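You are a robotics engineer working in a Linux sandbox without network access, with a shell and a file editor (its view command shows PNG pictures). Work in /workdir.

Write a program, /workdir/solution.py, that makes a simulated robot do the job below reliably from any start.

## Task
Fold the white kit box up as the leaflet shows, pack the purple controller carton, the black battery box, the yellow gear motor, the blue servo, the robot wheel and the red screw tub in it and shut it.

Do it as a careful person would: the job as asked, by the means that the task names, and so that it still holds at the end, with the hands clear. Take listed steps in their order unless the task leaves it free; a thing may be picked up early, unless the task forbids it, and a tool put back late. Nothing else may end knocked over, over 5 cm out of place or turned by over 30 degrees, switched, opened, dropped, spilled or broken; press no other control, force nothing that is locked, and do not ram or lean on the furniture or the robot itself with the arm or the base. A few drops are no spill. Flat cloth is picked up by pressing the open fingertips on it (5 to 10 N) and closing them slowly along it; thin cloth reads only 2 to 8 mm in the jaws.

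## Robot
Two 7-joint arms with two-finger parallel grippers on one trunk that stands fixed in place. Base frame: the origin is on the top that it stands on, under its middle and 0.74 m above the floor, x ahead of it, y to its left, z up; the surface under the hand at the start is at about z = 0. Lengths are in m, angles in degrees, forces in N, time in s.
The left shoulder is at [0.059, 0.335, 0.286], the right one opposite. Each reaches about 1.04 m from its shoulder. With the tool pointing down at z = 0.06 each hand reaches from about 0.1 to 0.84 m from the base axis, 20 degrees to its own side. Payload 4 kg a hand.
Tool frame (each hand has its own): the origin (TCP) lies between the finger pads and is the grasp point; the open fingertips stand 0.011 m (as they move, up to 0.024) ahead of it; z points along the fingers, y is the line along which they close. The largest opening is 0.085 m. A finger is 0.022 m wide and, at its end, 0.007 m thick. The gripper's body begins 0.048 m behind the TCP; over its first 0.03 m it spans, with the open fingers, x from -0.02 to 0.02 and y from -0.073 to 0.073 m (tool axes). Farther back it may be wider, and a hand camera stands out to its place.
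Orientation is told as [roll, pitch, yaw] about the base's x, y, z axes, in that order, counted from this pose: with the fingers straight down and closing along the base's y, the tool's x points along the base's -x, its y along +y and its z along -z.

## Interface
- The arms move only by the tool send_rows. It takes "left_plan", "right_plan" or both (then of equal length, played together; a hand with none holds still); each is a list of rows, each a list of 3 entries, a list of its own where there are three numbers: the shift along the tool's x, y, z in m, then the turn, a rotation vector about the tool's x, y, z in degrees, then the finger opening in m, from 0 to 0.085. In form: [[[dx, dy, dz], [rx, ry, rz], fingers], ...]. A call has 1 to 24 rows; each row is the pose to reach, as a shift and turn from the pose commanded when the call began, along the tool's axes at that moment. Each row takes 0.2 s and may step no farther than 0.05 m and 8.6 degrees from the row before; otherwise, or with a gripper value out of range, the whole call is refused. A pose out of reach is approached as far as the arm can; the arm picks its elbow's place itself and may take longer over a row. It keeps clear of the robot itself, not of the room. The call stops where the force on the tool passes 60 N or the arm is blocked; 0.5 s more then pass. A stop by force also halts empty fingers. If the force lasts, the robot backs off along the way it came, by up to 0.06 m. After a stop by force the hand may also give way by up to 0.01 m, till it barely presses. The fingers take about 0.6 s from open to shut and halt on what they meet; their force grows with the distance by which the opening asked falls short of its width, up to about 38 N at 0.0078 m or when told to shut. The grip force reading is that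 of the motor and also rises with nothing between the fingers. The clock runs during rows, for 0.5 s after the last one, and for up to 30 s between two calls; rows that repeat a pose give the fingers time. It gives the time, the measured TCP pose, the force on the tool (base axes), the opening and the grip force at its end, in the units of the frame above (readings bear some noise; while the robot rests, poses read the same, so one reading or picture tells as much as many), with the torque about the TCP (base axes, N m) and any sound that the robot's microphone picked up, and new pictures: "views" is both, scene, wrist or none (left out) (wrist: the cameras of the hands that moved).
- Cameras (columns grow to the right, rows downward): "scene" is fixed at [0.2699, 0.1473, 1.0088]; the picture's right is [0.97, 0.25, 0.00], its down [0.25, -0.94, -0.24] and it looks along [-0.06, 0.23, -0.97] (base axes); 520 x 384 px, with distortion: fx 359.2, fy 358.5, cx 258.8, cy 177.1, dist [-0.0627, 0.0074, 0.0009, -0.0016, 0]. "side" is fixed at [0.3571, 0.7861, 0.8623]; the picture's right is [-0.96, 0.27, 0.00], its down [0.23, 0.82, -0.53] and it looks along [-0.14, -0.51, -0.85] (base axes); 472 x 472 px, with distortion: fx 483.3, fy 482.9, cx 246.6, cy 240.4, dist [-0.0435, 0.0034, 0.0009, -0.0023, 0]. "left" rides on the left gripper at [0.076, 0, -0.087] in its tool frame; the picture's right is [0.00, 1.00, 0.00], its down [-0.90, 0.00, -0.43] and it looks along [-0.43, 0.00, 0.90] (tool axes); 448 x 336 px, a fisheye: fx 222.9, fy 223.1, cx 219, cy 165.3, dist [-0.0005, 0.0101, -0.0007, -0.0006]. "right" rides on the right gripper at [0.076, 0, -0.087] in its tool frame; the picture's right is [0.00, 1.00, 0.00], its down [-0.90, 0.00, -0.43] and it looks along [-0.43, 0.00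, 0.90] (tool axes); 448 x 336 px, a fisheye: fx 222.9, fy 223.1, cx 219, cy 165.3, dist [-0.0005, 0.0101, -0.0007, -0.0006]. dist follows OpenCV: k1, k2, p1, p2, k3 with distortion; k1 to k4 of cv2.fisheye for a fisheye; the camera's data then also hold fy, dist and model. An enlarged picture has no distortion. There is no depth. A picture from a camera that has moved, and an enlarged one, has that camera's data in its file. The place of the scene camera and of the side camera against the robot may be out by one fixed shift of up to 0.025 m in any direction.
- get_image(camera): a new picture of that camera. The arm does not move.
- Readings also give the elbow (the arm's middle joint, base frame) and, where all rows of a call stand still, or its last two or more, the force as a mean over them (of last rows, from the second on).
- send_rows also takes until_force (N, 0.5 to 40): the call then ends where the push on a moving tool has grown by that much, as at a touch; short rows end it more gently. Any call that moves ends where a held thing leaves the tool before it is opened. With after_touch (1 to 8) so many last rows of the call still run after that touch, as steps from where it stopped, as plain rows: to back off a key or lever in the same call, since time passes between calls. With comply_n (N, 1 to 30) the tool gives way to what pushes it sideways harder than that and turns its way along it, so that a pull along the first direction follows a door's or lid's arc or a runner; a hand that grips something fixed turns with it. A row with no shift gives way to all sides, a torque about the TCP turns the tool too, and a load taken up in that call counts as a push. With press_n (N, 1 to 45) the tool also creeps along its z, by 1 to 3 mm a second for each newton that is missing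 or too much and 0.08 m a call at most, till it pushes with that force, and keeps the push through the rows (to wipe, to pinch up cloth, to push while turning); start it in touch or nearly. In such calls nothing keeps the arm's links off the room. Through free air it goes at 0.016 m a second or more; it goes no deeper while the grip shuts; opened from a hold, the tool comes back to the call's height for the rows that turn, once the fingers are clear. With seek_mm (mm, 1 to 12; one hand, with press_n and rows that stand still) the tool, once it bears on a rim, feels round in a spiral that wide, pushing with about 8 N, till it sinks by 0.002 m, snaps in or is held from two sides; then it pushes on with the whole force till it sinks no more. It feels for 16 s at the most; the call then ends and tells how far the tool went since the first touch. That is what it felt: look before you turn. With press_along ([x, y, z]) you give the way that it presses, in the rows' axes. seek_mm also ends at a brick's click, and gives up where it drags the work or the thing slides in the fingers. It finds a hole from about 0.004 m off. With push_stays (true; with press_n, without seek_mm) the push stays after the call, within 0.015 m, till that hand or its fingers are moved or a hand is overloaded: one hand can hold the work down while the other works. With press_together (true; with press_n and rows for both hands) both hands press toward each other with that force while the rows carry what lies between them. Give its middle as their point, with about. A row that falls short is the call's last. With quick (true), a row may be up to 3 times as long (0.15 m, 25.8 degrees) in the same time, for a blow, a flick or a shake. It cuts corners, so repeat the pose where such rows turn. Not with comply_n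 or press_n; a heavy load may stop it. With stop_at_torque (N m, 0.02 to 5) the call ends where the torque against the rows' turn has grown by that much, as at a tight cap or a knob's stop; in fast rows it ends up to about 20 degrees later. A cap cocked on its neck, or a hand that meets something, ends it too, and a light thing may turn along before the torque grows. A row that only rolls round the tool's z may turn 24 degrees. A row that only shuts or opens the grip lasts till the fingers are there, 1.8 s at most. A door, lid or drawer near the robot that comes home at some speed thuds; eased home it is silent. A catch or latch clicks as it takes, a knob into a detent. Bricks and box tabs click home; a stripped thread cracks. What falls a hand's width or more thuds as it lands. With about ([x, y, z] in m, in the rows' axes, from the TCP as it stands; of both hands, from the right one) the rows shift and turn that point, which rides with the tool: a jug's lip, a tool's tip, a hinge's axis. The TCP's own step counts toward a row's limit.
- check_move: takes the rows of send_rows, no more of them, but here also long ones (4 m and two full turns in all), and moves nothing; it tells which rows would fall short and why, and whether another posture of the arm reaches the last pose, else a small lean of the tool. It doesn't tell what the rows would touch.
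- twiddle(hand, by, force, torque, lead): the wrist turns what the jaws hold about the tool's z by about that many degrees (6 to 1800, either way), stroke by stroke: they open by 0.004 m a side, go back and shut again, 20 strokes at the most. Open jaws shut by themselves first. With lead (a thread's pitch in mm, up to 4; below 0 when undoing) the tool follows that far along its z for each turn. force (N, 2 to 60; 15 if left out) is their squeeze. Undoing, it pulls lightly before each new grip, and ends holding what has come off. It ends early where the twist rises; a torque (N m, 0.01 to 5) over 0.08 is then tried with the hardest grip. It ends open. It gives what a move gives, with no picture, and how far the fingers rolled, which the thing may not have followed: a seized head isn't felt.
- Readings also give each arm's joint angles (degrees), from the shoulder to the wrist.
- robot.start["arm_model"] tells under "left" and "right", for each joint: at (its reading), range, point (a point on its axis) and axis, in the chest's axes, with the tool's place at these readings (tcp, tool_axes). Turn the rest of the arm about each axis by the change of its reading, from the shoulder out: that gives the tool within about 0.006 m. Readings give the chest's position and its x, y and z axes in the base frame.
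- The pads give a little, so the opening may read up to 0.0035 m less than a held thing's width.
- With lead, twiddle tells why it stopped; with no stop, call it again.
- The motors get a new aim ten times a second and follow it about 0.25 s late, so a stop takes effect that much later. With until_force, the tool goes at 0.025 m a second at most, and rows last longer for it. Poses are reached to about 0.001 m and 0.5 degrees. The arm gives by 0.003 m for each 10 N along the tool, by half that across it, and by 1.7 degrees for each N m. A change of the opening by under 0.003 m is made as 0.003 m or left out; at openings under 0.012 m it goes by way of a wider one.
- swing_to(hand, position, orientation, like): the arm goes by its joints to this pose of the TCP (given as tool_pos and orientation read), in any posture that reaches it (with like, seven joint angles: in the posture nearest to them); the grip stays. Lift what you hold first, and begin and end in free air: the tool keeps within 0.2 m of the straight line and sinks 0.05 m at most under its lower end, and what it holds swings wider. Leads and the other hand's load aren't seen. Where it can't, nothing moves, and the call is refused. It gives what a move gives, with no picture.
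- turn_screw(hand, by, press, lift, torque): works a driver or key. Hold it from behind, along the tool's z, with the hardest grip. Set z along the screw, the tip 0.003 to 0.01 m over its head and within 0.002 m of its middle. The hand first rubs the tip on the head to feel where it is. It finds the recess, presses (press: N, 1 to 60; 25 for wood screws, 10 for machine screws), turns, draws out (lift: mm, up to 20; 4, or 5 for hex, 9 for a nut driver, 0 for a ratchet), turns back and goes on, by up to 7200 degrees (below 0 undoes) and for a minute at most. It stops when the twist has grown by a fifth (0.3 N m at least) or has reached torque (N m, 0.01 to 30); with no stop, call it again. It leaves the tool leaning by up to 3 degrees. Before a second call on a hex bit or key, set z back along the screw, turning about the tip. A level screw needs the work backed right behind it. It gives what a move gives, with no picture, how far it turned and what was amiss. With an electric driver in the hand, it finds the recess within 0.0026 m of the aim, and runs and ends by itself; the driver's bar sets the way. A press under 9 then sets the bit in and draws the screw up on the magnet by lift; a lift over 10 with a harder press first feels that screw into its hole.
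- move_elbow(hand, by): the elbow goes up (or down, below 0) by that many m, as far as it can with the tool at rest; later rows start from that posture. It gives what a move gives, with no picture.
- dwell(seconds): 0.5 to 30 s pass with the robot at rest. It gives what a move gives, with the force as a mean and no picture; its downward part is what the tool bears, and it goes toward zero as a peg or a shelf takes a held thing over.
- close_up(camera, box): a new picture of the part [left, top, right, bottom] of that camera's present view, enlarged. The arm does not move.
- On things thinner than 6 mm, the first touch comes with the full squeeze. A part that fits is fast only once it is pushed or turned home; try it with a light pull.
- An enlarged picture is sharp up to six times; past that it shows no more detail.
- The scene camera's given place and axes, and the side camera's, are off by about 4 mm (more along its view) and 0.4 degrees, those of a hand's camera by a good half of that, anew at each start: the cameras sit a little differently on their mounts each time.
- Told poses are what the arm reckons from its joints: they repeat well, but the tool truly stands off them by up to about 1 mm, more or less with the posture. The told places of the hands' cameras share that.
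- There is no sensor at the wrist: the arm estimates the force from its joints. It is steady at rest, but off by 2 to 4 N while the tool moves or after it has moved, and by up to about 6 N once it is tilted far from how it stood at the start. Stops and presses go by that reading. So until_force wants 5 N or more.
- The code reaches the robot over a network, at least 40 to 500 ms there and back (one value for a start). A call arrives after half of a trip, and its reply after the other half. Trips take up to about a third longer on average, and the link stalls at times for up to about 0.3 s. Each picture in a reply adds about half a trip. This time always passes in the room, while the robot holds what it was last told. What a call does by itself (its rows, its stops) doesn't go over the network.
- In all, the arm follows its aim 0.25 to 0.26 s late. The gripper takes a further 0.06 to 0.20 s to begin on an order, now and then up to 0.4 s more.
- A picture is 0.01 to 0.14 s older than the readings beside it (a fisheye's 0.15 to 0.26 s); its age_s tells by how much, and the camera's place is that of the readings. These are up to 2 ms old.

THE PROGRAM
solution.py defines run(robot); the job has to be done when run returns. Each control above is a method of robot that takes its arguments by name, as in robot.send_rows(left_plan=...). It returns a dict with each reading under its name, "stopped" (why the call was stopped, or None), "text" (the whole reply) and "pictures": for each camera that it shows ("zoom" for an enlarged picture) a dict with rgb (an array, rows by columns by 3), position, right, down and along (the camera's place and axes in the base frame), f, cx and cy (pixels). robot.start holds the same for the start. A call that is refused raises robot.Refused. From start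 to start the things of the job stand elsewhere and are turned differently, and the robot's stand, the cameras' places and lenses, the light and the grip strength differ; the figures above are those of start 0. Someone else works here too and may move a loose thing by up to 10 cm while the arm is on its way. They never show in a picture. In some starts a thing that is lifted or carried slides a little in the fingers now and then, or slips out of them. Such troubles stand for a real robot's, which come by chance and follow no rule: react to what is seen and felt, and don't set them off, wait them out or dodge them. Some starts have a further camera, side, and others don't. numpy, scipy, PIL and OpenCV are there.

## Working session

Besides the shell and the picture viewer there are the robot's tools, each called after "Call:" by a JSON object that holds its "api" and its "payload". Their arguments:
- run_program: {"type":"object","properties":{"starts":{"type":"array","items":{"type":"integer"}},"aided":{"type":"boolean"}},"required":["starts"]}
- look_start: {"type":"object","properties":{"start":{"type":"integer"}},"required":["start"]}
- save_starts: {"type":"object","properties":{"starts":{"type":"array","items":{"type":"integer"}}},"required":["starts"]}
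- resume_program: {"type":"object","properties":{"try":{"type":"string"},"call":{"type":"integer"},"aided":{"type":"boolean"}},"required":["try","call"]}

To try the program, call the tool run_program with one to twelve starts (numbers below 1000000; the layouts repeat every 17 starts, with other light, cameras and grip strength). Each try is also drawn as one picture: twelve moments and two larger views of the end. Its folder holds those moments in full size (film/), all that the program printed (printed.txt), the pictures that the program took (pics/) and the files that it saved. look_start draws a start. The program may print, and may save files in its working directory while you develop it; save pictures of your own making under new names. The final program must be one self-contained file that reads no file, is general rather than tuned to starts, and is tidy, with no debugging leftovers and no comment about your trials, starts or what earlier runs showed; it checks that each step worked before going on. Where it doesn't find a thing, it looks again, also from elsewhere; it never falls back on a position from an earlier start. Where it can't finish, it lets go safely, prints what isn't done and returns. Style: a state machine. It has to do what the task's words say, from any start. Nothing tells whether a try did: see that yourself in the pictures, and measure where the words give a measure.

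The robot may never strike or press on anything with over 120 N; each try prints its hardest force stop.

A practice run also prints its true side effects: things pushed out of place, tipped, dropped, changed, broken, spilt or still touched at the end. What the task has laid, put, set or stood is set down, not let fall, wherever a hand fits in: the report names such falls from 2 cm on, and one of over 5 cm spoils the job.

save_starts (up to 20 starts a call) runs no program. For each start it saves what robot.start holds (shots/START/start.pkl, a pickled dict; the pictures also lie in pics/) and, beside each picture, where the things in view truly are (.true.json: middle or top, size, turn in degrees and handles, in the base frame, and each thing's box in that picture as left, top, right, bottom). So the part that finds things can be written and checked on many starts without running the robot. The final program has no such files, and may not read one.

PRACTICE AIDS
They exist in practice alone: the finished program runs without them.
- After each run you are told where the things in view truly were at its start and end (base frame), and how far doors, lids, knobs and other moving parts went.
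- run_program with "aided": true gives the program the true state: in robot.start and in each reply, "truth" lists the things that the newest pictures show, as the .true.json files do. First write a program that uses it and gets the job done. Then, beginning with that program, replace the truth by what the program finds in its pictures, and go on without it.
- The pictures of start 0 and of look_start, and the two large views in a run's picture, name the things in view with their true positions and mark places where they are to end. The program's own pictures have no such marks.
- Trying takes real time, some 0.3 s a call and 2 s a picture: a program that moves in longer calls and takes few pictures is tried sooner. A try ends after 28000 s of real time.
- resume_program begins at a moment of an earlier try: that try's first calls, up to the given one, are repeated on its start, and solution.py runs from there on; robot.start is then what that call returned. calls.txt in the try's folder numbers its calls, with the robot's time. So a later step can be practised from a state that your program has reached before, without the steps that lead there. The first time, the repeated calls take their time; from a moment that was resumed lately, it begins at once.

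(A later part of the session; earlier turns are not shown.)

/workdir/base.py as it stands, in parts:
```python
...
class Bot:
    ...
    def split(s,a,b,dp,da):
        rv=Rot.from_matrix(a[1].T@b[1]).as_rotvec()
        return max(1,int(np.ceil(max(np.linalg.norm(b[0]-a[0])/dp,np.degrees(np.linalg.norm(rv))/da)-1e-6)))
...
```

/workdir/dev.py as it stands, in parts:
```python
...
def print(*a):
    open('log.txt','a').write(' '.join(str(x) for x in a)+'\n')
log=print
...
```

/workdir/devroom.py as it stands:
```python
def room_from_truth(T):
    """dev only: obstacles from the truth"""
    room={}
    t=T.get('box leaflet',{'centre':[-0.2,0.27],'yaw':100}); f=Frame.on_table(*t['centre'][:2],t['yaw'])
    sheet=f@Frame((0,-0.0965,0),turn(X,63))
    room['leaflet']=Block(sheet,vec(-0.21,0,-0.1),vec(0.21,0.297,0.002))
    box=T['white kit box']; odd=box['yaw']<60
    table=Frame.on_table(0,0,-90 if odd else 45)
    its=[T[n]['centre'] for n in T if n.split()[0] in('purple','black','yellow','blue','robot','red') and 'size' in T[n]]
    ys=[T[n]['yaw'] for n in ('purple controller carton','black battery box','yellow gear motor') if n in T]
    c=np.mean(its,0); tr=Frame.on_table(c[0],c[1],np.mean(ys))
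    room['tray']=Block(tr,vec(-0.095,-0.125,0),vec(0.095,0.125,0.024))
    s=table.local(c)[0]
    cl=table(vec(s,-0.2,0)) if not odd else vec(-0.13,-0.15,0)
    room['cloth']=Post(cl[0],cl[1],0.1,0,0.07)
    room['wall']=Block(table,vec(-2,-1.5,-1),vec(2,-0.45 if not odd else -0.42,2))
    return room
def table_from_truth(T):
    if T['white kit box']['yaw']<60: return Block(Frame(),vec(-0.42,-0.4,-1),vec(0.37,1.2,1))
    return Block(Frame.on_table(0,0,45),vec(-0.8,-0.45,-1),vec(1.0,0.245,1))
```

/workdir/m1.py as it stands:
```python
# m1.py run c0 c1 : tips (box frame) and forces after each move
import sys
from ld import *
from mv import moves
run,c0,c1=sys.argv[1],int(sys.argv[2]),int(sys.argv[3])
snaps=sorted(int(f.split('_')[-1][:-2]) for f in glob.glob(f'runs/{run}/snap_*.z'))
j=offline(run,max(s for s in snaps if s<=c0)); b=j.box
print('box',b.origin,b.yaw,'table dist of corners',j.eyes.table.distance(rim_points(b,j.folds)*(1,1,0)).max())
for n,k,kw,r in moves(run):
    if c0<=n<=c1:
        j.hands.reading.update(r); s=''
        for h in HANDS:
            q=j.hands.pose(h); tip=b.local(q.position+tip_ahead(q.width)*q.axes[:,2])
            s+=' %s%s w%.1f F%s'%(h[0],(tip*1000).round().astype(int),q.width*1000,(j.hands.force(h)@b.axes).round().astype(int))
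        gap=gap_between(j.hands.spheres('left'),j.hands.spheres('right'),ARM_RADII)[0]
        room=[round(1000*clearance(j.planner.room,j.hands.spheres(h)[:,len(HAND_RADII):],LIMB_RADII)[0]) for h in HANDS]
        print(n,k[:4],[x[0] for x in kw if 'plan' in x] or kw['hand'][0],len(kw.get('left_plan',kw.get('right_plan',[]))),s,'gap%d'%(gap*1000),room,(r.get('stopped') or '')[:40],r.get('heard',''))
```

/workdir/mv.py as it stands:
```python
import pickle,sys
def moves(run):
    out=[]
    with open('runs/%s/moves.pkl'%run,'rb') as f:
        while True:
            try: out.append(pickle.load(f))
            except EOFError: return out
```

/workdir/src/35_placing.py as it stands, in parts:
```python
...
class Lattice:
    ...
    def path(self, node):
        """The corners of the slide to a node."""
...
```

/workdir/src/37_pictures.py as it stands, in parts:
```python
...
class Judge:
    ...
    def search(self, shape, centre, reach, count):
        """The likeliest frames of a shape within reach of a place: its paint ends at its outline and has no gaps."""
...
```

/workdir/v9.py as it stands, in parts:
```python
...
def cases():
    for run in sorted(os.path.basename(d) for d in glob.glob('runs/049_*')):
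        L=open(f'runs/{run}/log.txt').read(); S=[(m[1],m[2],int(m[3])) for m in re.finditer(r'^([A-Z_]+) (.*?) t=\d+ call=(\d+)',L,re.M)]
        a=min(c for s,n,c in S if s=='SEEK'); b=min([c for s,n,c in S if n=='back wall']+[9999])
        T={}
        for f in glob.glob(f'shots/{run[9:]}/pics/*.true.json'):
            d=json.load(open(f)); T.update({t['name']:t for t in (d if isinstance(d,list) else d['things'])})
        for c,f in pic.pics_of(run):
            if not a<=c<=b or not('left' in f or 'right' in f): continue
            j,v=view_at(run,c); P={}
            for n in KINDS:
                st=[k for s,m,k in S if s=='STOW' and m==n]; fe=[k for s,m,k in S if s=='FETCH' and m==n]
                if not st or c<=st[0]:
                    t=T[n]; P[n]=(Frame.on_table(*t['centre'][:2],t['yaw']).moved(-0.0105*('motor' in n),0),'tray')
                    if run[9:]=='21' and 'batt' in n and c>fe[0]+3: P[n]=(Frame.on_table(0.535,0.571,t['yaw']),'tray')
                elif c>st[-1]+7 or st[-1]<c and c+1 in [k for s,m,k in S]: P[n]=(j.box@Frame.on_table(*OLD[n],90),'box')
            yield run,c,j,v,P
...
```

```bash
cd /workdir && cat src/35_placing.py src/40_motion.py
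```

```text
# ---------------------------------------------------------------- where the box should lie

GOOD_MERIT, CARD_MARGIN, MOST_NUDGE = 0.008, 0.007, 0.028
PIXEL, CELL, YAW_STEP = 0.0025, 5, 5.0
SWING_ARM, LONG_CARRY = 0.2, 0.48
LONGEST_DRAG, DRAG_SLIP = 0.1, 1.5


def slide_frames(start, goal, step=0.02):
    """The box's frames on a straight way from start to goal."""
    swing = wrap(goal.yaw - start.yaw)
    count = int(max(np.linalg.norm(goal.origin - start.origin), 0.3 * np.radians(abs(swing))) / step) + 2
    return [Frame.on_table(*(start.origin + share * (goal.origin - start.origin))[:2], start.yaw + share * swing)
            for share in np.linspace(0, 1, count)]


def frames_along(corners, step):
    return corners[:1] + [frame for a, b in zip(corners, corners[1:]) for frame in slide_frames(a, b, step)[1:]]


class Lattice:
    """Places and turns of the box all over the table, and the shortest free slide to each of them."""

    def __init__(self, box, room, table, rim, may_turn, nudge):
        self.base, self.border = Frame(box.origin, table.frame.axes), int(0.36 / PIXEL)
        self.yaws = box.yaw - self.base.yaw + (np.arange(-200, 201, YAW_STEP) if may_turn else np.zeros(1))
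        ends = np.array([[-1], [1]]) * (table.half[:2] - 0.06) - table.frame.local(box.origin)[:2]
        first, last = (np.array([np.minimum(ends[0], 0), np.maximum(ends[1], 0)]) / (CELL * PIXEL)).astype(int)
        self.span, home = CELL * (last - first) + 1, (len(self.yaws) // 2, *-first)
        ticks = [np.arange(CELL * a - self.border, CELL * b + self.border + 1) * PIXEL for a, b in zip(first, last)]
        ground = self.base(np.stack(np.meshgrid(*ticks, [0.006], indexing="ij"), -1))
        self.low, self.footing = clearance(room, ground - Z * 0.1) + nudge, -table.distance(ground[:, :, 0])
        self.high = np.minimum(self.low, clearance(STAND, ground))
        self.room = self.room_for(np.r_[rim, RIMS["floor"] + 0.01 * Z], FLOOR_CORNERS)
        passable = self.room >= CARD_MARGIN
        near_home = tuple(slice(max(i - 2, 0), i + 3) for i in home)
        passable[near_home] |= self.room[near_home] >= self.room[home]
        regions = ndimage.label(passable, np.ones((3, 3, 3)))[0]
        self.nodes = np.argwhere(regions == regions[home])
        self.marks = (self.nodes - home) * (SWING_ARM * np.radians(YAW_STEP), CELL * PIXEL, CELL * PIXEL)
        pairs = spatial.cKDTree(self.nodes).query_pairs(1.8, output_type="ndarray").T
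        tight = 1 + 150 * np.maximum(0.02 - self.at_nodes(self.room), 0)
        lengths = np.linalg.norm(self.marks[pairs[0]] - self.marks[pairs[1]], axis=1) * tight[pairs].mean(0)
        graph = sparse.coo_matrix((lengths, pairs), (len(self.nodes),) * 2)
        start = np.abs(self.marks).sum(1).argmin()
        self.way, self.before = sparse.csgraph.dijkstra(graph, False, start, True)

    def at_nodes(self, volume):
        return volume[tuple(self.nodes.T)]

    def least_under(self, field, points):
        least = np.ones((len(self.yaws), *(self.span // CELL + 1)))
        points = points[np.unique((points[:, :2] / 0.008).round(), axis=0, return_index=True)[1]]
        for layer, yaw in zip(least, self.yaws):
            for i, j, _ in (points @ turn(Z, yaw).T / PIXEL).round().astype(int) + self.border:
                np.minimum(layer, field[i:i + self.span[0]:CELL, j:j + self.span[1]:CELL], out=layer)
        return least

    def room_for(self, points, backed):
        """The room round card points, flat ones passing under the robot's feet, and the table left round others."""
        raised = points[:, 2] > 0.006
        fields = ((self.low, points[~raised]), (self.high, points[raised]), (self.footing, backed))
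        return np.minimum.reduce([self.least_under(field, part) for field, part in fields])

    def frame(self, node):
        return self.base.moved(*self.marks[node, 1:], self.yaws[self.nodes[node, 0]])

    def around(self, frame, radius):
        swing = SWING_ARM * np.radians(wrap(self.yaws[self.nodes[:, 0]] + self.base.yaw - frame.yaw))
        offsets = np.c_[swing, self.marks[:, 1:] - self.base.local(frame.origin)[:2]]
        return np.flatnonzero(np.linalg.norm(offsets, axis=1) < radius)

    def path(self, node):
        """The corners of the slide to a node."""
        chain = [node]
        while self.before[chain[-1]] >= 0:
            chain.append(self.before[chain[-1]])
        chain, corners = chain[::-1], [0]
        room = self.at_nodes(self.room)[chain]
        while corners[-1] < len(chain) - 1:
            a = corners[-1]
            for b in range(len(chain) - 1, a, -1):
                line = np.linspace(self.nodes[chain[a]], self.nodes[chain[b]], 2 * (b - a) + 1)
                passed = ndimage.map_coordinates(self.room, line.T, order=1, mode="nearest").min()
                as_roomy = passed > min(room[a:b + 1].min(), 0.02) - 0.002
                if b == a + 1 or (as_roomy and abs(line[-1, 0] - line[0, 0]) < 20):
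                    corners.append(b)
                    break
        return [self.frame(chain[i]) for i in corners]


class Placer:
    """Judges where on the table the box gives the arms room for what comes next."""

    def __init__(self, planner):
        self.planner, self.table, self.ahead, folds = planner, None, {}, {}
        self.tray, self.goal, self.pickers = None, None, dict.fromkeys(KINDS, HANDS)
        self.failures, self.nudge = collections.defaultdict(list), 0.0
        for name in itertools.chain(*STAGES):
            self.ahead[name] = Step(name, folds)
            folds.update(outcomes(name)[-1])

    def ease(self):
        """With no other way left, the card may nudge the loose things beside it by a little."""
        self.nudge = min(self.nudge + 0.007, MOST_NUDGE)

    def plan(self, step, box, joints_now=None, rough=False):
        """The hands' parts in a step where the box lies: (merit, worker, holder), or None."""
        sweep = box(step.sweep)
        room = min(clearance(self.planner.room, sweep - Z * self.nudge) + self.nudge,
                   clearance(STAND, sweep[sweep[:, 2] > 0.006]))
        failures = sum(apart(box, other, FLOOR_CORNERS) < 0.02 for other in self.failures[step.name])
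        if room < 0.005 or failures > 1 or self.table.distance(box(step.backing)).max() > 0:
            return None
        work, hold = step.rough if rough else (step.work, step.hold)
        if hold:
            plan = self.planner.together(work, hold.over(self.table, box), box, joints_now, 2 if rough else 8)
        else:
            choice = self.planner.alone(work, box, joints_now, self.pickers.get(step.name, HANDS))
            plan = choice and (merit(choice.room, choice.price), choice, None)
        return plan and (min(plan[0], room + 0.002), *plan[1:])

    def prospect(self, box, stages, rough):
        """About how many of the coming steps can be made where the box lies, the roomy ones counting more."""
        total = 0.0
        for stage in stages:
            plans = [self.plan(self.ahead[name], box, rough=rough) for name in stage]
            merits = np.array([plan[0] for plan in plans if plan and plan[0] > 0])
            total += np.minimum(0.2 + 70 * merits, 0.8 + 12 * merits).sum() * (0.3 if stage[0] in KINDS else 1)
            rough = True
            if len(merits) < len(stage):
                break
        return total

    def goals(self, lattice, stages, toil):
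        """Nodes of the lattice at which the job can go on, the best first; the search widens till one is good."""
        fits = [lattice.room_for(self.ahead[name].sweep, self.ahead[name].backing) for name in stages[0]]
        fits = np.clip([lattice.at_nodes(np.minimum(fit, lattice.room)) - 0.004 for fit in fits], 0, 0.012).sum(0)
        rated = {}

        def rate(nodes, count, reach=1.0):
            nodes = np.array([node for node in nodes if fits[node] > 0 and node not in rated], int)
            chance = fits[nodes] * np.exp(-toil[nodes] / reach)
            for node in nodes[np.argsort(self.planner.random.exponential(size=len(nodes)) / chance)[:count]]:
                rated[node] = self.prospect(lattice.frame(node), stages, True)
            return sorted((node for node in rated if rated[node] > 0), key=lambda node: toil[node] - rated[node])

        if self.goal:
            rate(lattice.around(self.goal, 0.02), 8)
        for count, reach in ((70, 0.3), (140, 0.6), (400, 3.0), (1200, 9.0)):
            best = rate(range(len(fits)), count, reach)
            for rank in (2, 1, 0, 0)[max(3 - len(best), 0):] if best else ():
                best = rate(lattice.around(lattice.frame(best[rank]), 0.035), 8)
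            if best and rated[best[0]] > 0.8 - count / 1000:
                break
        return best

    def first_leg(self, frames, grips, joints_now):
        """The part of a slide that one grip can take, if other grips can take the rest: (frames, choice), or None."""
        for count in dict.fromkeys(max(2, round(share * len(frames))) for share in (1, 0.8, 0.6, 0.4, 0.2)):
            part = frames[:count]
            choice = self.planner.alone(grips.carried(part[:-1:2] + part[-1:]), Frame(), joints_now)
            if choice:
                goes_on = count == len(frames) or self.first_leg(frames[count - 1:], grips, None)
                return (part, choice) if goes_on else None
        return None

    def first_drag(self, frames, joints_now):
        """The part of a straight slide that one pressing fingertip can take: (frames, choice), or None."""
        for share in (1, 0.7, 0.4):
            part = frames[:max(2, round(share * min(len(frames), LONGEST_DRAG / 0.01 + 1)))]
            overshot = Frame(part[0].origin + DRAG_SLIP * (part[-1].origin - part[0].origin), part[0].axes)
            choice = self.planner.alone(holds(FLOOR_SPOTS, []).carried([part[0], overshot]), Frame(), joints_now)
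            if choice:
                return part, choice
        return None

    def move(self, box, folds, stages, joints_now=None):
        """The best slide for the coming steps, as far as one hold can take it: (frames, choice), or None."""
        grips, failed = wall_grips(folds), []
        rim = rim_points(Frame(), {name: angle for name, angle in folds.items() if abs(angle) > 8})
        lattice = Lattice(box, self.planner.room, self.table, rim, grips is not None, self.nudge)
        carry = np.linalg.norm(lattice.marks[:, 1:] - lattice.base.local(self.tray.origin)[:2], axis=1)
        toil = (2 if grips else 5) * lattice.way + 15 * np.maximum(carry - LONG_CARRY, 0)
        for node in self.goals(lattice, stages, toil):
            if len(failed) < 12 and lattice.way[node] > 0 and not any(node in near for near in failed):
                corners, self.goal = lattice.path(node), lattice.frame(node)
                leg = (self.first_leg(frames_along(corners, 0.02), grips, joints_now) if grips
                       else self.first_drag(frames_along(corners[:2], 0.01), joints_now))
                if leg:
                    return leg
                failed.append(lattice.around(self.goal, 0.03))
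        return None
# ---------------------------------------------------------------- moving the hands

MOST_ROWS, ROW_TURN = 24, 8.0
TOUCH_FORCE, JAMMING_FORCE = 12, 25


def between(a, b, share):
    twist = Rotation.from_matrix(a.axes.T @ b.axes).as_rotvec()
    axes = a.axes @ Rotation.from_rotvec(twist * share).as_matrix()
    return Pose(a.position + (b.position - a.position) * share, axes, a.width + (b.width - a.width) * share, b.pace)


def rows_needed(a, b):
    twist = np.degrees(Rotation.from_matrix(a.axes.T @ b.axes).magnitude())
    way = np.linalg.norm(b.position - a.position) + abs(b.width - a.width) / 2
    return max(1, int(np.ceil(max(way / b.pace, twist / ROW_TURN) - 1e-6)))


class Hands:
    """Both arms: what they read, what they were last told, and how they get about."""

    def __init__(self, robot, planner):
        self.robot, self.planner = robot, planner
        self.reading, self.aim, self.clicks = dict(robot.start), {}, 0
        for hand in HANDS:
            self.aim[hand] = self.pose(hand)

    def note(self, reply):
        self.reading.update(reply)
        self.clicks += str(reply.get("heard", "")).count("click")
        return reply

    def pose(self, hand):
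        axes = Rotation.from_euler("xyz", self.reading[hand + "_orientation"], degrees=True).as_matrix() @ TOOL_DOWN
        return Pose(np.array(self.reading[hand + "_tool_pos"]), axes, np.clip(self.width(hand), 0, WIDEST))

    def width(self, hand):
        return self.reading[hand + "_width"]

    def force(self, hand):
        return np.array(self.reading[hand + "_wrist_force"])

    def joints(self):
        return {hand: np.radians(self.reading[hand + "_joint angles"]) for hand in HANDS}

    def spheres(self, hand):
        return self.planner.arms[hand].spheres(self.joints()[hand][None], self.pose(hand).width)

    def settle(self, hand):
        self.aim[hand] = self.pose(hand)._replace(width=self.aim[hand].width)

    def follow(self, ways, may_stop=False, **options):
        """Take the hands through their lists of poses together; True unless the robot stopped on the way.

        A stop also ends the other hand's push, so that is taken up again where the way goes on."""
        rows, last = [], {hand: self.aim[hand] for hand in ways}
        for goals in zip(*ways.values()):
            goals = {hand: self.loaded(hand, goal) for hand, goal in zip(ways, goals)}
            count = max(rows_needed(last[hand], goal) for hand, goal in goals.items())
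            rows += [{hand: between(last[hand], goal, (i + 1) / count) for hand, goal in goals.items()}
                     for i in range(count)]
            last = goals
        while rows:
            batch = rows[:MOST_ROWS]
            plans = {hand + "_plan": [self.row(self.aim[hand], row[hand]) for row in batch] for hand in ways}
            reply = self.note(self.robot.send_rows(**plans, **options))
            self.aim.update(batch[-1])
            stop, short = reply["stopped"] or "", any("out of reach" in key for key in reply)
            if not stop and not short:
                rows = rows[MOST_ROWS:]
                continue
            idle = {hand: [self.aim[hand]] for hand in HANDS if hand not in ways}
            for hand in HANDS if stop else ways:
                self.settle(hand)
            if may_stop and not short:
                return False
            if "left the tool" not in stop:
                raise Trouble(stop or "a pose is out of reach")
            self.follow(idle)
            rest = rows[int(re.search(r"row (\d+)", stop).group(1)):] or rows[-1:]
            return self.follow({hand: [row[hand] for row in rest] for hand in ways}, **options)
        return True

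    @staticmethod
    def row(origin, pose):
        shift = origin.axes.T @ (pose.position - origin.position)
        twist = Rotation.from_matrix(origin.axes.T @ pose.axes).as_rotvec(degrees=True)
        return [shift.round(5).tolist(), twist.round(3).tolist(), float(np.clip(pose.width, 0, WIDEST))]

    def shift(self, hand, by, pace=FAST, **options):
        aim = self.aim[hand]
        return self.follow({hand: [aim._replace(position=aim.position + by, pace=pace)]}, **options)

    def set_jaws(self, hand, width):
        if abs(width - self.aim[hand].width) > 0.002:
            self.follow({hand: [self.aim[hand]._replace(width=width, pace=FAST)]})

    def feel_down(self, hand, pose):
        """Go down to a pose unless something is in the way; gives the height that was left."""
        self.follow({hand: [pose]}, may_stop=True, until_force=TOUCH_FORCE)
        return self.aim[hand].position[2] - pose.position[2]

    def give(self, hand):
        return self.planner.arms[hand].give(self.joints()[hand])

    def push(self, hand):
        """The force that the hand puts on things, from how far it stays behind its aim."""
        return np.linalg.solve(self.give(hand), self.aim[hand].position - self.pose(hand).position)

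    def loaded(self, hand, pose):
        """The aim at which the hand bears straight down at a pose with its load."""
        return pose._replace(position=pose.position - pose.load * self.give(hand) @ Z, load=0.0) if pose.load else pose

    def swing(self, hand, joints, splits=2):
        """Swing to a posture; where the arm finds no way, take it in halves and at last by rows."""
        position, axes = (a[0] for a in self.planner.arms[hand].forward(joints[None])[:2])
        angles = Rotation.from_matrix(axes @ TOOL_DOWN).as_euler("xyz", degrees=True)
        try:
            reply = self.note(self.robot.swing_to(hand=hand, position=position.tolist(), orientation=angles.tolist(),
                                                  like=np.degrees(joints).round(2).tolist()))
        except self.robot.Refused:
            if not splits:
                self.follow({hand: [Pose(position, axes, self.aim[hand].width, 0.025)]})
                return
            self.swing(hand, (self.joints()[hand] + joints) / 2, splits - 1)
            self.swing(hand, joints, splits - 1)
            return
        self.settle(hand)
        if reply["stopped"]:
            raise Trouble(reply["stopped"])

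    def orders(self, goals, obstacles, keep_off):
        """Lists of (hand, posture) that end in the goals, with an idle arm clear of the work; the plainest first."""
        now, idle = self.joints(), [hand for hand in HANDS if hand not in goals]
        in_the_way = {hand for hand in idle if gap_between(self.spheres(hand), keep_off[OTHER[hand]], ARM_RADII) < 0.03}
        rests = {hand: self.planner.rests(hand, now, obstacles, np.r_[self.spheres(OTHER[hand]), keep_off[OTHER[hand]]])
                 for hand in HANDS}
        beginnings = [[]] + [[(hand, rests[hand][i])] for i in range(3) for hand in HANDS if i < len(rests[hand])]
        if all(rests.values()):
            beginnings += [[(hand, rests[hand][-1]) for hand in order] for order in (HANDS, HANDS[::-1])]
        return [first + [(hand, goals[hand]) for hand in order]
                for first in beginnings for order in itertools.permutations(goals)
                if in_the_way <= set(dict(first)) and not (first and first[-1][0] == order[0] and len(goals) > 1)]

    def itinerary(self, orders, widths, obstacles):
        """The swings, one arm at a time, for the first order that has free ways."""
        for rounds, order in itertools.product((0, 40, 400), orders):
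            joints, swings = self.joints(), []
            for hand, goal in order:
                other = self.planner.arms[OTHER[hand]].spheres(joints[OTHER[hand]][None], widths[OTHER[hand]])
                postures = Router(self.planner, hand, joints[hand], goal, widths[hand], obstacles, other).route(rounds)
                if postures is None:
                    break
                joints[hand] = goal
                swings.append((hand, postures))
            else:
                return swings
        raise Trouble("no free way for the arms")

    def bring(self, choices, frame, obstacles):
        """Take the hands to where their strokes begin."""
        starts = {choice.hand: choice.stroke.placed(frame).poses()[0] for choice in choices}
        goals = {c.hand: self.planner.arms[c.hand].refine(c.joints[0], *starts[c.hand][:2]) for c in choices}
        widths = {hand: max(self.pose(hand).width, starts.get(hand, self.aim[hand]).width) for hand in HANDS}
        keep_off = {**{hand: self.spheres(hand) for hand in HANDS}, **{c.hand: c.spheres for c in choices}}
        try:
            for hand, postures in self.itinerary(self.orders(goals, obstacles, keep_off), widths, obstacles):
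                for joints in postures:
                    if np.abs(joints - self.joints()[hand]).max() > 0.03:
                        self.swing(hand, joints)
            self.follow({hand: [pose._replace(pace=FAST)] for hand, pose in starts.items()})
        except Trouble:
            for hand, goal in goals.items():
                self.planner.shunned[hand].append(goal)
            raise
```

```bash
cd /workdir && python3 m1.py 068_start114 420 446 | cut -c1-220; ls runs/068_start114 | head -20; ls runs/068_start114/pics | sed -n '1,400p' | awk -F_ '$1>=420 && $1<=446' | tr '\n' ' '
```

```text
box [0.2168 0.174  0.    ] 90.66086274656173 table dist of corners -0.03859216510113084
420 send ['l'] 24  l[-15 141  26] w6.5 F[ 0  0 -1] r[-379  491  371] w0.0 F[-1  1 -1] gap256 [273, 84]  
421 send ['l'] 2  l[-10 159  26] w6.5 F[-1  1  0] r[-379  492  371] w0.0 F[-1  1 -1] gap257 [285, 84]  
422 send ['l'] 4  l[-11 159  99] w36.0 F[-1  0  1] r[-379  491  371] w0.0 F[-1  1 -1] gap256 [325, 84]  
425 swin l 0  l[-36 215 106] w36.0 F[-1  0 -1] r[-379  491  371] w0.0 F[-1  1 -1] gap233 [327, 84]  
426 swin l 0  l[-11 409 157] w36.0 F[0 0 0] r[-379  491  371] w0.0 F[-1  1 -1] gap269 [323, 84]  
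427 swin l 0  l[ 52 512  88] w36.0 F[-1  0  0] r[-379  492  371] w0.0 F[-1  1 -1] gap242 [330, 84]  
428 swin r 0  l[ 52 512  88] w36.0 F[-2  0  0] r[-367  260  207] w0.0 F[-2  0  1] gap272 [330, 37]  
429 swin r 0  l[ 52 512  88] w36.0 F[-2  0  0] r[-292  186  182] w0.0 F[-1  0  0] gap281 [330, 62]  
430 swin r 0  l[ 52 512  88] w36.0 F[-2 -1  0] r[-168  183  182] w0.0 F[-2  0 -2] gap178 [330, 68]  
431 swin r 0  l[ 52 512  88] w36.0 F[-2  0  0] r[-15 126 151] w0.0 F[-2  1  0] gap126 [330, 33]  
432 send ['l', 'r'] 1  l[ 51 512  93] w66.0 F[-1 -1 -1] r[-15 126 151] w0.0 F[-2  1  0] gap127 [330, 33]  
436 send ['r'] 6  l[ 51 513  93] w66.0 F[-1 -1 -1] r[-13 159  48] w0.0 F[-1 -1  0] gap176 [330, 18]  
438 send ['l'] 24  l[ 47 492  58] w1.9 F[0 5 0] r[-13 156  50] w0.0 F[-3 -5  0] gap170 [330, 18]  
439 send ['l'] 24  l[ 16 319 206] w1.9 F[-2  2  1] r[-13 158  49] w0.0 F[-2 -1 -1] gap90 [323, 18]  
440 send ['l'] 24  l[ 38 438 152] w52.8 F[-2  1  0] r[-13 159  49] w0.0 F[-2  0  0] gap163 [327, 18]  
441 send ['l'] 7  l[ 34 422 212] w60.7 F[-1  0  0] r[-13 159  49] w0.0 F[-2  0  0] gap166 [325, 18]  
442 send ['r'] 6  l[ 35 423 211] w60.7 F[-1  0  0] r[-17 126 151] w0.0 F[-3 -1 -1] gap129 [325, 33]  
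calls.txt
film
film.png
log.txt
moves.pkl
pics
printed.txt
res.pkl
snap_113.z
snap_123.z
snap_140.z
snap_150.z
snap_167.z
snap_184.z
snap_196.z
snap_205.z
snap_223.z
snap_233.z
snap_250.z
snap_261.z
424_right.json 424_right.png 425_left.json 425_left.png 426_scene.json 426_scene.png 428_right.json 428_right.png 432_left.json 432_left.png 433_right.json 433_right.png 434_scene.json 434_scene.png 435_side.json 435_side.png 
```

```bash
cd /workdir && cat m1.py | head -40; cat pic.py; grep -n "" runs/068_start114/log.txt | awk -F: '$1>0' | grep -n -i "back wall" | head; sed -n '430,447p' runs/068_start114/calls.txt | cut -c1-200
```

```text
# m1.py run c0 c1 : tips (box frame) and forces after each move
import sys
from ld import *
from mv import moves
run,c0,c1=sys.argv[1],int(sys.argv[2]),int(sys.argv[3])
snaps=sorted(int(f.split('_')[-1][:-2]) for f in glob.glob(f'runs/{run}/snap_*.z'))
j=offline(run,max(s for s in snaps if s<=c0)); b=j.box
print('box',b.origin,b.yaw,'table dist of corners',j.eyes.table.distance(rim_points(b,j.folds)*(1,1,0)).max())
for n,k,kw,r in moves(run):
    if c0<=n<=c1:
        j.hands.reading.update(r); s=''
        for h in HANDS:
            q=j.hands.pose(h); tip=b.local(q.position+tip_ahead(q.width)*q.axes[:,2])
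            s+=' %s%s w%.1f F%s'%(h[0],(tip*1000).round().astype(int),q.width*1000,(j.hands.force(h)@b.axes).round().astype(int))
        gap=gap_between(j.hands.spheres('left'),j.hands.spheres('right'),ARM_RADII)[0]
        room=[round(1000*clearance(j.planner.room,j.hands.spheres(h)[:,len(HAND_RADII):],LIMB_RADII)[0]) for h in HANDS]
        print(n,k[:4],[x[0] for x in kw if 'plan' in x] or kw['hand'][0],len(kw.get('left_plan',kw.get('right_plan',[]))),s,'gap%d'%(gap*1000),room,(r.get('stopped') or '')[:40],r.get('heard',''))
# pic.py out-cols run:call[:cam] ... : picture taken at a get_image call (or the next one after it)
import sys,glob,re,cv2,lib,os
def pics_of(run):
    calls=[l.split() for l in open(f'runs/{run}/calls.txt')]; ids=[int(c[0]) for c in calls if c[3]=='get_image']
    fs=sorted(f for f in glob.glob(f'runs/{run}/pics/*.png') if not os.path.basename(f).startswith('000'))
    return list(zip(ids,fs))
if __name__=='__main__':
    ims=[]
    for a in sys.argv[2:]:
        run,call,*cam=a.split(':'); run=os.path.basename(glob.glob(f'runs/{int(run.split("_")[0]):03d}_start{run.split("_")[1]}')[0])
        c,f=[(c,f) for c,f in pics_of(run) if c>=int(call) and (cam[0] in f if cam else 'left' in f or 'right' in f)][0]
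        im=cv2.imread(f); sc=float(os.environ.get('SC',1)); im=cv2.resize(im,None,fx=sc,fy=sc,interpolation=cv2.INTER_AREA)
        ims.append(cv2.putText(im,'%s:%d'%(run[9:],c),(4,16),0,0.55,(0,255,255),1))
    cv2.imwrite('v/a.png',lib.grid(ims,int(sys.argv[1])))
136:136:SLIDE back wall t=856 call=402 
141:141:FOLD back wall t=923 call=424 m2 l z[ 0.3 -0. ] x[-1. -0.] @[  0 270] | r z[0.  0.6] x[-1.  0.] @[  0 -72]
144:144:CHECK back wall t=974 call=442 
430 944.6 s swing_to
431 947.3 s swing_to
432 948.6 s send_rows
433 948.8 s get_image
434 949.1 s get_image
435 949.4 s get_image
436 951.7 s send_rows
437 951.9 s get_image
438 958.7 s send_rows
439 964.2 s send_rows
440 970.0 s send_rows
441 972.3 s send_rows
442 974.2 s send_rows
443 974.4 s get_image
444 974.7 s get_image
445 975.0 s get_image
446 975.2 s get_image
447 978.7 s swing_to
```

```bash
cd /workdir && sed -n '136,150p' runs/068_start114/log.txt | cut -c1-400; python3 pic.py 3 68_114:433:left 68_114:434:right 68_114:437:left 68_114:443:left 68_114:444:right 68_114:445:scene
```

```text
SLIDE back wall t=856 call=402 
     move ('left', {'wall': 'front wall'}, 14, array([-0.013,  0.174]), 81)
     lesc seen box 215,174,90 d0.8 err 0.0,1.3,-0.3 
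     lesc seen box -13,173,80 d1.3 err 0.8,0.1,-0.1 
   cpu slide 20
FOLD back wall t=923 call=424 m2 l z[ 0.3 -0. ] x[-1. -0.] @[  0 270] | r z[0.  0.6] x[-1.  0.] @[  0 -72]
     lerisc seen box -13,172,80 d0.8 err -0.6,-0.1,-0.0 
     le seen box -13,172,80 d1.3 err 0.1,-8.1,-0.2 
CHECK back wall t=974 call=442 
     leriscsi seen box -20,170,80 d0.8 err -1.4,0.3,-0.4 ld=0/32 tf=65/52
   -> OK bw=23/? ld=0/32 tf=65/52 pinch None moved 2,0 ld:0>32 tf:66>52 votes [ -667 -1082 -2310     0]
SEEK purple controller carton t=974 call=446 
     item carton left True err 1.4,1.2,0 
     item box left True err 0.8,0.2,-1 
     item motor left True err 0.4,-0.6,0 
```

View /workdir/v/a.png

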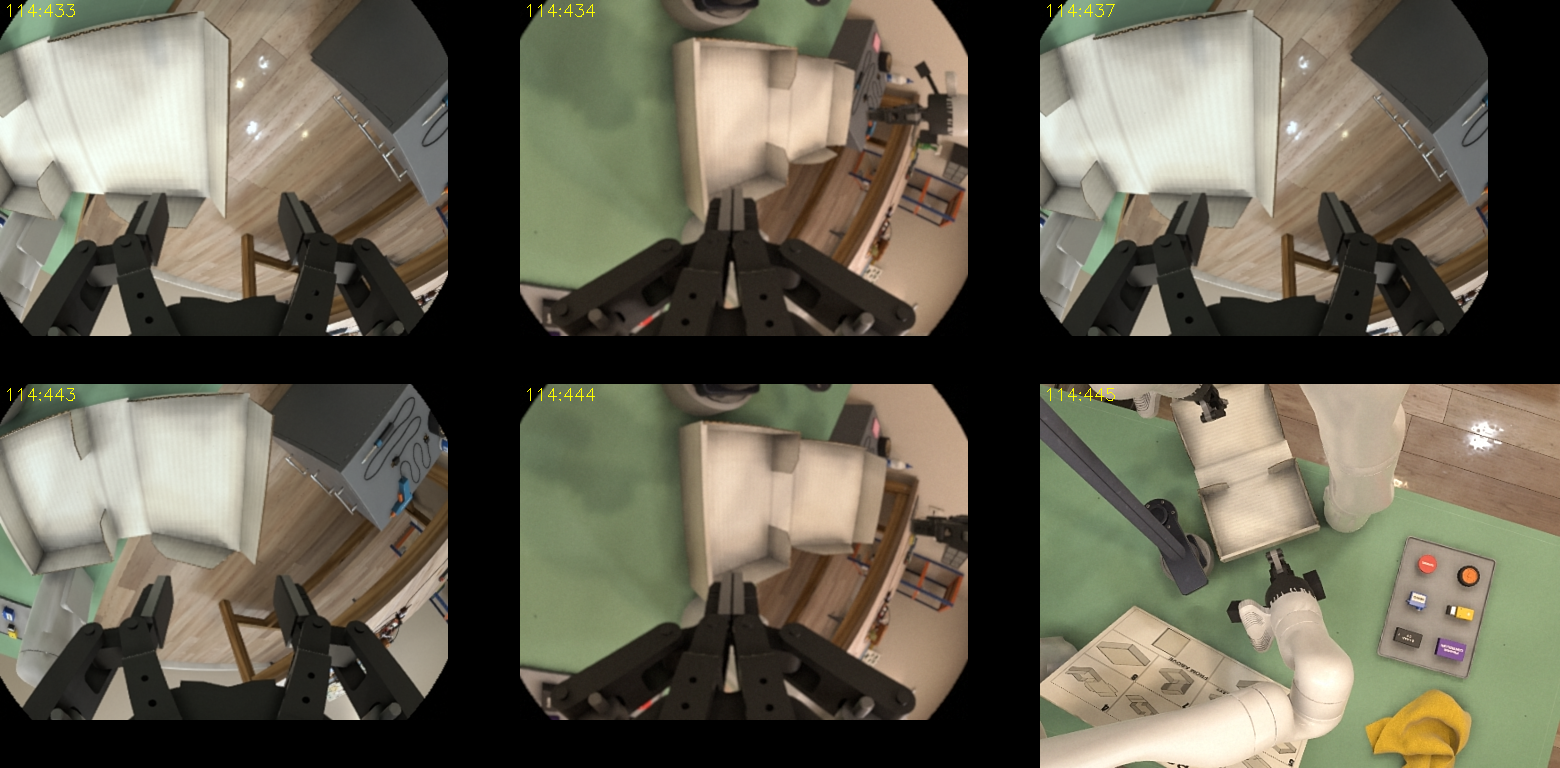

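```bash
cd /workdir && cat mv.py | head -20; cat > q40.py <<'EOF'
# holds: force and box displacement for every FOLD
import sys,re,glob,os
from ld import *
from mv import moves
for run in sorted(os.path.basename(d) for p in sys.argv[1:] for d in glob.glob(f'runs/{p}_start*')):
    L=open(f'runs/{run}/log.txt').read().split('\n')
    mv=list(moves(run))
    for i,l in enumerate(L):
        m=re.match(r'FOLD (.*?) t=\d+ call=(\d+) .*\| ([lr]) (z\[.*?\]) (x\[.*?\]) (@.*)',l)
        if not m: continue
        c=int(m[2]); h={'l':'left','r':'right'}[m[3]]
        seen=[]
        for k in L[i+1:i+8]:
            if k[:1].isupper(): break
            s=re.search(r'box (-?\d+),(-?\d+),(-?\d+) d\S+ err (\S+?),(\S+?),(\S+)',k)
            if s: seen.append([float(x) for x in s.groups()])
        # first send_rows of the holder alone after the two-hand one
        seq=[(n,k,kw,r) for n,k,kw,r in mv if c<=n<c+45 and k=='send_rows']
        st=[j for j,(n,k,kw,r) in enumerate(seq) if 'left_plan' in kw and 'right_plan' in kw]
        if not st or len(seq)<=st[0]+1: continue
        n,k,kw,r=seq[st[0]+1]
        if h+'_plan' not in kw: continue
        F=np.array(r[h+'_wrist_force'])
        print(run[2:].replace('_start','_'),m[1].replace(' ','_'),n,m[4].replace(' ',''),m[5].replace(' ',''),'Fz',F[2].round(1),'err',np.hypot(*seen[-1][3:5]).round(1) if seen else None)
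EOF
python3 q40.py 067 068 > o40.txt; wc -l o40.txt; grep -E " (back_wall|lid) " o40.txt | sort -k2,2 -k7,7n | cut -c1-100 | head -70; echo; grep -vE " (back_wall|lid) " o40.txt | sort -k7,7n | head -12
```

```text
import pickle,sys
def moves(run):
    out=[]
    with open('runs/%s/moves.pkl'%run,'rb') as f:
        while True:
            try: out.append(pickle.load(f))
            except EOFError: return out
298 o40.txt
8_114 back_wall 436 z[0.0.6] x[-1.0.] Fz -0.4 err 8.1
7_97 back_wall 437 z[-0.40.4] x[-0.60.6] Fz 7.0 err 2.3
7_97 back_wall 473 z[-0.40.4] x[-0.60.6] Fz 7.1 err 2.2
7_97 back_wall 402 z[0.0.6] x[1.-0.] Fz 7.8 err 2.7
8_107 back_wall 445 z[0.0.6] x[0.0.8] Fz 10.7 err 0.9
7_93 back_wall 334 z[0.6-0.] x[-0.-1.] Fz 12.1 err 0.5
8_118 back_wall 323 z[0.6-0.] x[-0.-1.] Fz 12.3 err 1.5
8_112 back_wall 291 z[0.20.2] x[-0.70.7] Fz 14.0 err 0.8
8_110 back_wall 420 z[-0.20.2] x[0.70.7] Fz 14.7 err 1.6
8_104 back_wall 252 z[0.20.2] x[-0.7-0.7] Fz 15.5 err 0.2
8_111 back_wall 384 z[-0.20.2] x[-0.7-0.7] Fz 15.5 err 0.8
8_106 back_wall 234 z[0.20.2] x[-0.7-0.7] Fz 15.6 err 1.3
8_113 back_wall 318 z[0.20.2] x[0.7-0.7] Fz 15.6 err 1.1
8_115 back_wall 350 z[0.0.6] x[0.0.8] Fz 15.7 err 1.0
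7_96 back_wall 307 z[0.3-0.] x[-0.-1.] Fz 15.8 err 0.2
7_99 back_wall 280 z[0.20.2] x[-0.70.7] Fz 15.8 err 0.6
8_103 back_wall 280 z[0.20.2] x[-0.70.7] Fz 16.0 err 2.4
7_91 back_wall 249 z[0.20.2] x[-0.70.7] Fz 16.2 err 0.4
7_94 back_wall 343 z[0.6-0.] x[-0.-1.] Fz 16.2 err 2.3
7_92 back_wall 241 z[0.20.2] x[-0.7-0.7] Fz 16.6 err 0.7
7_88 back_wall 263 z[0.3-0.] x[0.9-0.] Fz 18.3 err 0.6
7_95 back_wall 313 z[0.3-0.] x[0.9-0.] Fz 18.9 err 0.9
8_102 back_wall 470 z[0.3-0.] x[-0.90.] Fz 20.2 err 3.2
8_114 lid 638 z[0.40.5] x[0.-0.8] Fz 6.1 err 1.0
8_114 lid 682 z[0.40.5] x[0.-0.8] Fz 7.3 err 1.1
8_114 lid 731 z[0.20.5] x[0.-0.8] Fz 7.5 err 1.2
7_96 lid 451 z[-0.40.5] x[0.-0.8] Fz 7.7 err 0.6
7_95 lid 471 z[-0.20.5] x[0.-0.8] Fz 8.9 err 1.5
8_114 lid 758 z[0.20.5] x[0.-0.8] Fz 8.9 err 4.7
8_104 lid 413 z[0.40.5] x[0.-0.8] Fz 9.4 err 1.6
7_97 lid 654 z[-0.20.5] x[0.0.8] Fz 9.6 err 2.3
8_103 lid 428 z[0.40.5] x[0.0.8] Fz 9.9 err 2.0
7_92 lid 402 z[0.20.5] x[0.-0.8] Fz 10.0 err 1.7
8_114 lid 820 z[0.20.5] x[0.-0.8] Fz 10.4 err 1.0
7_93 lid 496 z[0.0.5] x[0.-0.8] Fz 10.5 err 1.9
8_107 lid 619 z[0.20.5] x[0.-0.8] Fz 11.4 err 3.0
7_88 lid 400 z[0.60.4] x[0.-0.8] Fz 12.0 err 0.8
8_106 lid 386 z[0.0.5] x[0.-0.8] Fz 12.0 err 1.7
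8_112 lid 443 z[-0.20.5] x[0.-0.8] Fz 12.5 err 0.8
8_118 lid 477 z[0.0.5] x[0.-0.8] Fz 13.5 err 0.8
8_111 lid 554 z[0.0.5] x[0.-0.8] Fz 13.7 err 1.1
8_102 lid 660 z[-0.20.5] x[0.-0.8] Fz 13.8 err 2.3
7_94 lid 510 z[0.0.5] x[0.-0.8] Fz 14.5 err 0.2
7_99 lid 467 z[0.20.5] x[0.-0.8] Fz 14.9 err 1.6
8_113 lid 504 z[0.20.5] x[0.-0.8] Fz 15.3 err 0.6
7_91 lid 413 z[-0.20.5] x[0.-0.8] Fz 16.1 err 1.5
8_110 lid 579 z[0.0.5] x[0.-0.8] Fz 17.2 err 3.1
8_115 lid 508 z[0.0.5] x[0.-0.8] Fz 18.2 err 6.9

8_113 left_front_ear 113 z[0.5-0.5] x[0.70.7] Fz 12.4 err 1.5
7_95 right_front_ear 99 z[-0.4-0.4] x[-0.70.7] Fz 12.9 err 1.6
7_95 front_wall 197 z[-0.4-0.4] x[-0.70.7] Fz 13.2 err 1.3
7_95 left_side 66 z[-0.4-0.4] x[-0.70.7] Fz 13.2 err 1.4
7_95 left_front_ear 116 z[-0.4-0.4] x[-0.70.7] Fz 13.4 err 1.8
8_102 right_front_ear 253 z[0.5-0.] x[-0.90.] Fz 13.5 err None
8_102 right_front_ear 253 z[0.7-0.] x[-0.-1.] Fz 13.5 err 1.6
7_91 left_front_ear 107 z[0.0.5] x[1.-0.] Fz 13.8 err 1.4
7_97 left_front_ear 125 z[-0.-0.5] x[1.-0.] Fz 13.9 err 0.8
8_113 right_wing 258 z[-0.-0.5] x[1.-0.] Fz 14.0 err 2.2
8_112 front_wall 179 z[-0.4-0.4] x[0.7-0.7] Fz 14.4 err 1.4
7_91 front_wall 150 z[-0.5-0.5] x[-0.70.7] Fz 14.5 err 1.1
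```

```bash
cd /workdir && for r in runs/067_start* runs/068_start*; do echo "== $r"; grep -A3 "^FOLD lid" $r/log.txt | cut -c1-130 | grep -v "^--" | head -4; done | grep -v CHECK | grep -v SHUT | cut -c1-120
```

```text
== runs/067_start88
FOLD lid t=736 call=392 m13 l z[-0.4 -0.2] x[ 0.9 -0.1] @[-10 250] | r z[0.6 0.4] x[ 0.  -0.8] @[  0 -72]
     lerisc seen box 304,484,74 d0.8 err 0.9,-0.7,0.2 
     le seen box 304,484,74 d1.2 err 0.5,-0.6,0.2 
== runs/067_start91
FOLD lid t=805 call=405 m16 l z[-0.4 -0.2] x[-0.9  0.1] @[-10 250] | r z[-0.2  0.5] x[ 0.  -0.8] @[  0 -72]
     lerisc seen box 222,186,-10 d0.7 err 0.2,1.4,0.5 tf=53/61
     le seen box 222,186,-10 d1.1 err -0.1,1.5,0.5 tf=53/61
== runs/067_start92
FOLD lid t=762 call=394 m20 l z[-0.2 -0.3] x[ 1.  -0.1] @[-11 252] | r z[0.2 0.5] x[ 0.  -0.8] @[  0 -72]
     lerisc seen box 284,294,-14 d0.7 err 0.3,-1.9,0.2 
     le seen box 285,294,-14 d1.0 err 0.9,-1.4,0.2 
== runs/067_start93
FOLD lid t=1046 call=488 m5 l z[ 0.2 -0.3] x[-1.  -0.1] @[ 11 249] | r z[0.  0.5] x[ 0.  -0.8] @[  0 -72]
     lerisc seen box 53,156,83 d0.8 err -1.0,-1.1,0.2 
     le seen box 53,156,83 d1.1 err -1.3,-1.4,0.2 
== runs/067_start94
FOLD lid t=925 call=503 m9 r z[ 0.  -0.3] x[1. 0.] @[  0 248] | l z[0.  0.5] x[ 0.  -0.8] @[  0 -72]
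     rilesc seen box 359,355,135 d0.7 err 0.1,-0.0,0.5 ld=-2/4
     ri seen box 359,354,135 d1.2 err 0.1,0.2,0.5 
== runs/067_start95
FOLD lid t=817 call=463 m16 l z[-0.4 -0.2] x[ 0.9 -0.1] @[-10 250] | r z[-0.2  0.5] x[ 0.  -0.8] @[  0 -72]
     lerisc seen box 241,179,-9 d0.6 err -0.1,-2.0,0.2 
     le seen box 241,180,-9 d1.1 err 0.2,-1.5,0.2 
== runs/067_start96
FOLD lid t=884 call=443 m8 l z[-0.4 -0.2] x[ 0.9 -0.1] @[-10 250] | r z[-0.4  0.5] x[ 0.  -0.8] @[  0 -72]
     lerisc seen box 192,137,-15 d0.7 err -0.9,-0.1,-0.4 
     le seen box 192,137,-15 d1.1 err -0.6,0.1,-0.4 
== runs/067_start97
FOLD lid t=1420 call=645 m10 l z[ 0.2 -0.3] x[1.  0.1] @[ 11 257] | r z[-0.2  0.5] x[0.  0.8] @[  0 -72]
   refused swing_to it found no way there; nothing moved {'hand': 'left', 'position': [-0.29318770998471866, 0.360585605
   refused swing_to it found no way there; nothing moved {'hand': 'left', 'position': [-0.29318770998471866, 0.360585605
   refused swing_to it found no way there; nothing moved {'hand': 'left', 'position': [-0.29318770998471866, 0.360585605
== runs/067_start98
== runs/067_start99
FOLD lid t=896 call=459 m21 l z[ 0.  -0.3] x[-1.  0.] @[  0 248] | r z[0.2 0.5] x[ 0.  -0.8] @[  0 -72]
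     lerisc seen box 267,217,-48 d0.6 err -1.2,-0.2,0.5 rw=86/92
     le seen box 266,217,-48 d1.1 err -1.5,-0.4,0.4 
== runs/068_start102
FOLD lid t=1192 call=650 m0 l z[ 0.2 -0.3] x[-1.  -0.1] @[ 11 249] | r z[-0.2  0.5] x[ 0.  -0.8] @[  0 -72]
     lerisc seen box 59,166,91 d0.7 err 0.1,-2.4,-0.4 
     le seen box 59,166,91 d1.2 err 0.3,-2.3,-0.5 
== runs/068_start103
FOLD lid t=771 call=420 m12 l z[-0.4 -0.2] x[ 0.9 -0.1] @[-10 254] | r z[0.4 0.5] x[0.  0.8] @[  0 -72]
     lerisc seen box 396,394,63 d0.6 err 1.8,-2.0,-0.2 
     le seen box 395,395,63 d1.1 err 1.7,-1.1,-0.3 
== runs/068_start104
FOLD lid t=732 call=406 m18 l z[-0.2 -0.3] x[ 1.  -0.1] @[-11 251] | r z[0.4 0.5] x[ 0.  -0.8] @[  0 -72]
     lerisc seen box 286,269,-16 d0.6 err 0.4,1.2,-0.5 rw=85/92
     le seen box 287,268,-16 d1.0 err 0.9,1.3,-0.5 
== runs/068_start106
FOLD lid t=745 call=379 m21 l z[ 0.  -0.3] x[-1.  0.] @[  0 249] | r z[0.  0.5] x[ 0.  -0.8] @[  0 -72]
     lerisc seen box 299,269,-35 d0.7 err 0.4,-1.8,0.3 wt=90/96 iw=90/83
     le seen box 299,269,-35 d1.1 err 0.0,-1.7,0.3 wt=90/96 iw=90/83
== runs/068_start107
FOLD lid t=1124 call=612 m11 l z[ 0.2 -0.3] x[-1.  -0.1] @[ 11 251] | r z[0.2 0.5] x[ 0.  -0.8] @[  0 -72]
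     lerisc seen box -34,168,78 d0.7 err -2.3,-2.5,-0.6 tf=50/61
     le seen box -34,168,78 d1.2 err -2.3,-1.9,-0.5 tf=50/61
== runs/068_start110
FOLD lid t=1080 call=569 m9 l z[ 0.2 -0.3] x[-1.  -0.1] @[ 11 252] | r z[0.  0.5] x[ 0.  -0.8] @[  0 -72]
     lerisc seen box 45,160,86 d0.9 err -2.0,0.9,-0.0 
     le seen box 45,159,86 d1.2 err -2.9,1.2,-0.2 
== runs/068_start111
FOLD lid t=1172 call=543 m6 l z[ 0.2 -0.3] x[1.  0.1] @[ 11 249] | r z[0.  0.5] x[ 0.  -0.8] @[  0 -72]
     lerisc seen box 40,162,88 d0.7 err -1.3,0.4,0.0 tf=51/60
     le seen box 40,163,87 d1.2 err -1.0,0.4,-0.0 tf=51/60
== runs/068_start112
FOLD lid t=844 call=436 m20 l z[-0.4 -0.2] x[ 0.9 -0.1] @[-10 253] | r z[-0.2  0.5] x[ 0.  -0.8] @[  0 -72]
     lerisc seen box 252,239,2 d0.6 err 0.7,-1.0,0.1 rw=82/92
     le seen box 252,239,2 d1.1 err 0.5,-0.6,0.2 
== runs/068_start113
FOLD lid t=1095 call=493 m15 l z[-0.2 -0.3] x[ 1.  -0.1] @[-11 252] | r z[0.2 0.5] x[ 0.  -0.8] @[  0 -72]
     lerisc seen box 219,152,-25 d0.7 err -0.6,-0.5,-0.3 rw=87/93
     le seen box 219,152,-25 d1.0 err 0.1,-0.6,-0.2 
== runs/068_start114
FOLD lid t=1334 call=631 m15 l z[ 0.  -0.3] x[1. 0.] @[  0 251] | r z[0.4 0.5] x[ 0.  -0.8] @[  0 -72]
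     lerisc seen box -28,166,104 d0.7 err -0.9,-1.2,-0.2 ld=2/31 tf=68/52
     le seen box -28,166,104 d1.3 err -0.3,-1.0,-0.3 ld=3/31 tf=68/52
== runs/068_start115
FOLD lid t=1050 call=500 m16 l z[ 0.2 -0.3] x[-1.  -0.1] @[ 11 249] | r z[0.  0.5] x[ 0.  -0.8] @[  0 -72]
     lerisc seen box -33,177,80 d0.9 err -1.2,0.7,0.4 tf=50/64
     le seen box -38,174,79 d1.7 err -5.0,4.7,-0.6 tf=50/64
== runs/068_start118
FOLD lid t=894 call=470 m4 r z[-0.2 -0.3] x[ 1.  -0.1] @[-11 253] | l z[0.  0.5] x[ 0.  -0.8] @[  0 -72]
     rilesc seen box 338,264,144 d0.8 err -0.4,-1.2,-0.7 iw=90/84
     ri seen box 337,264,144 d1.2 err 0.5,-0.6,-0.7 iw=90/84
```

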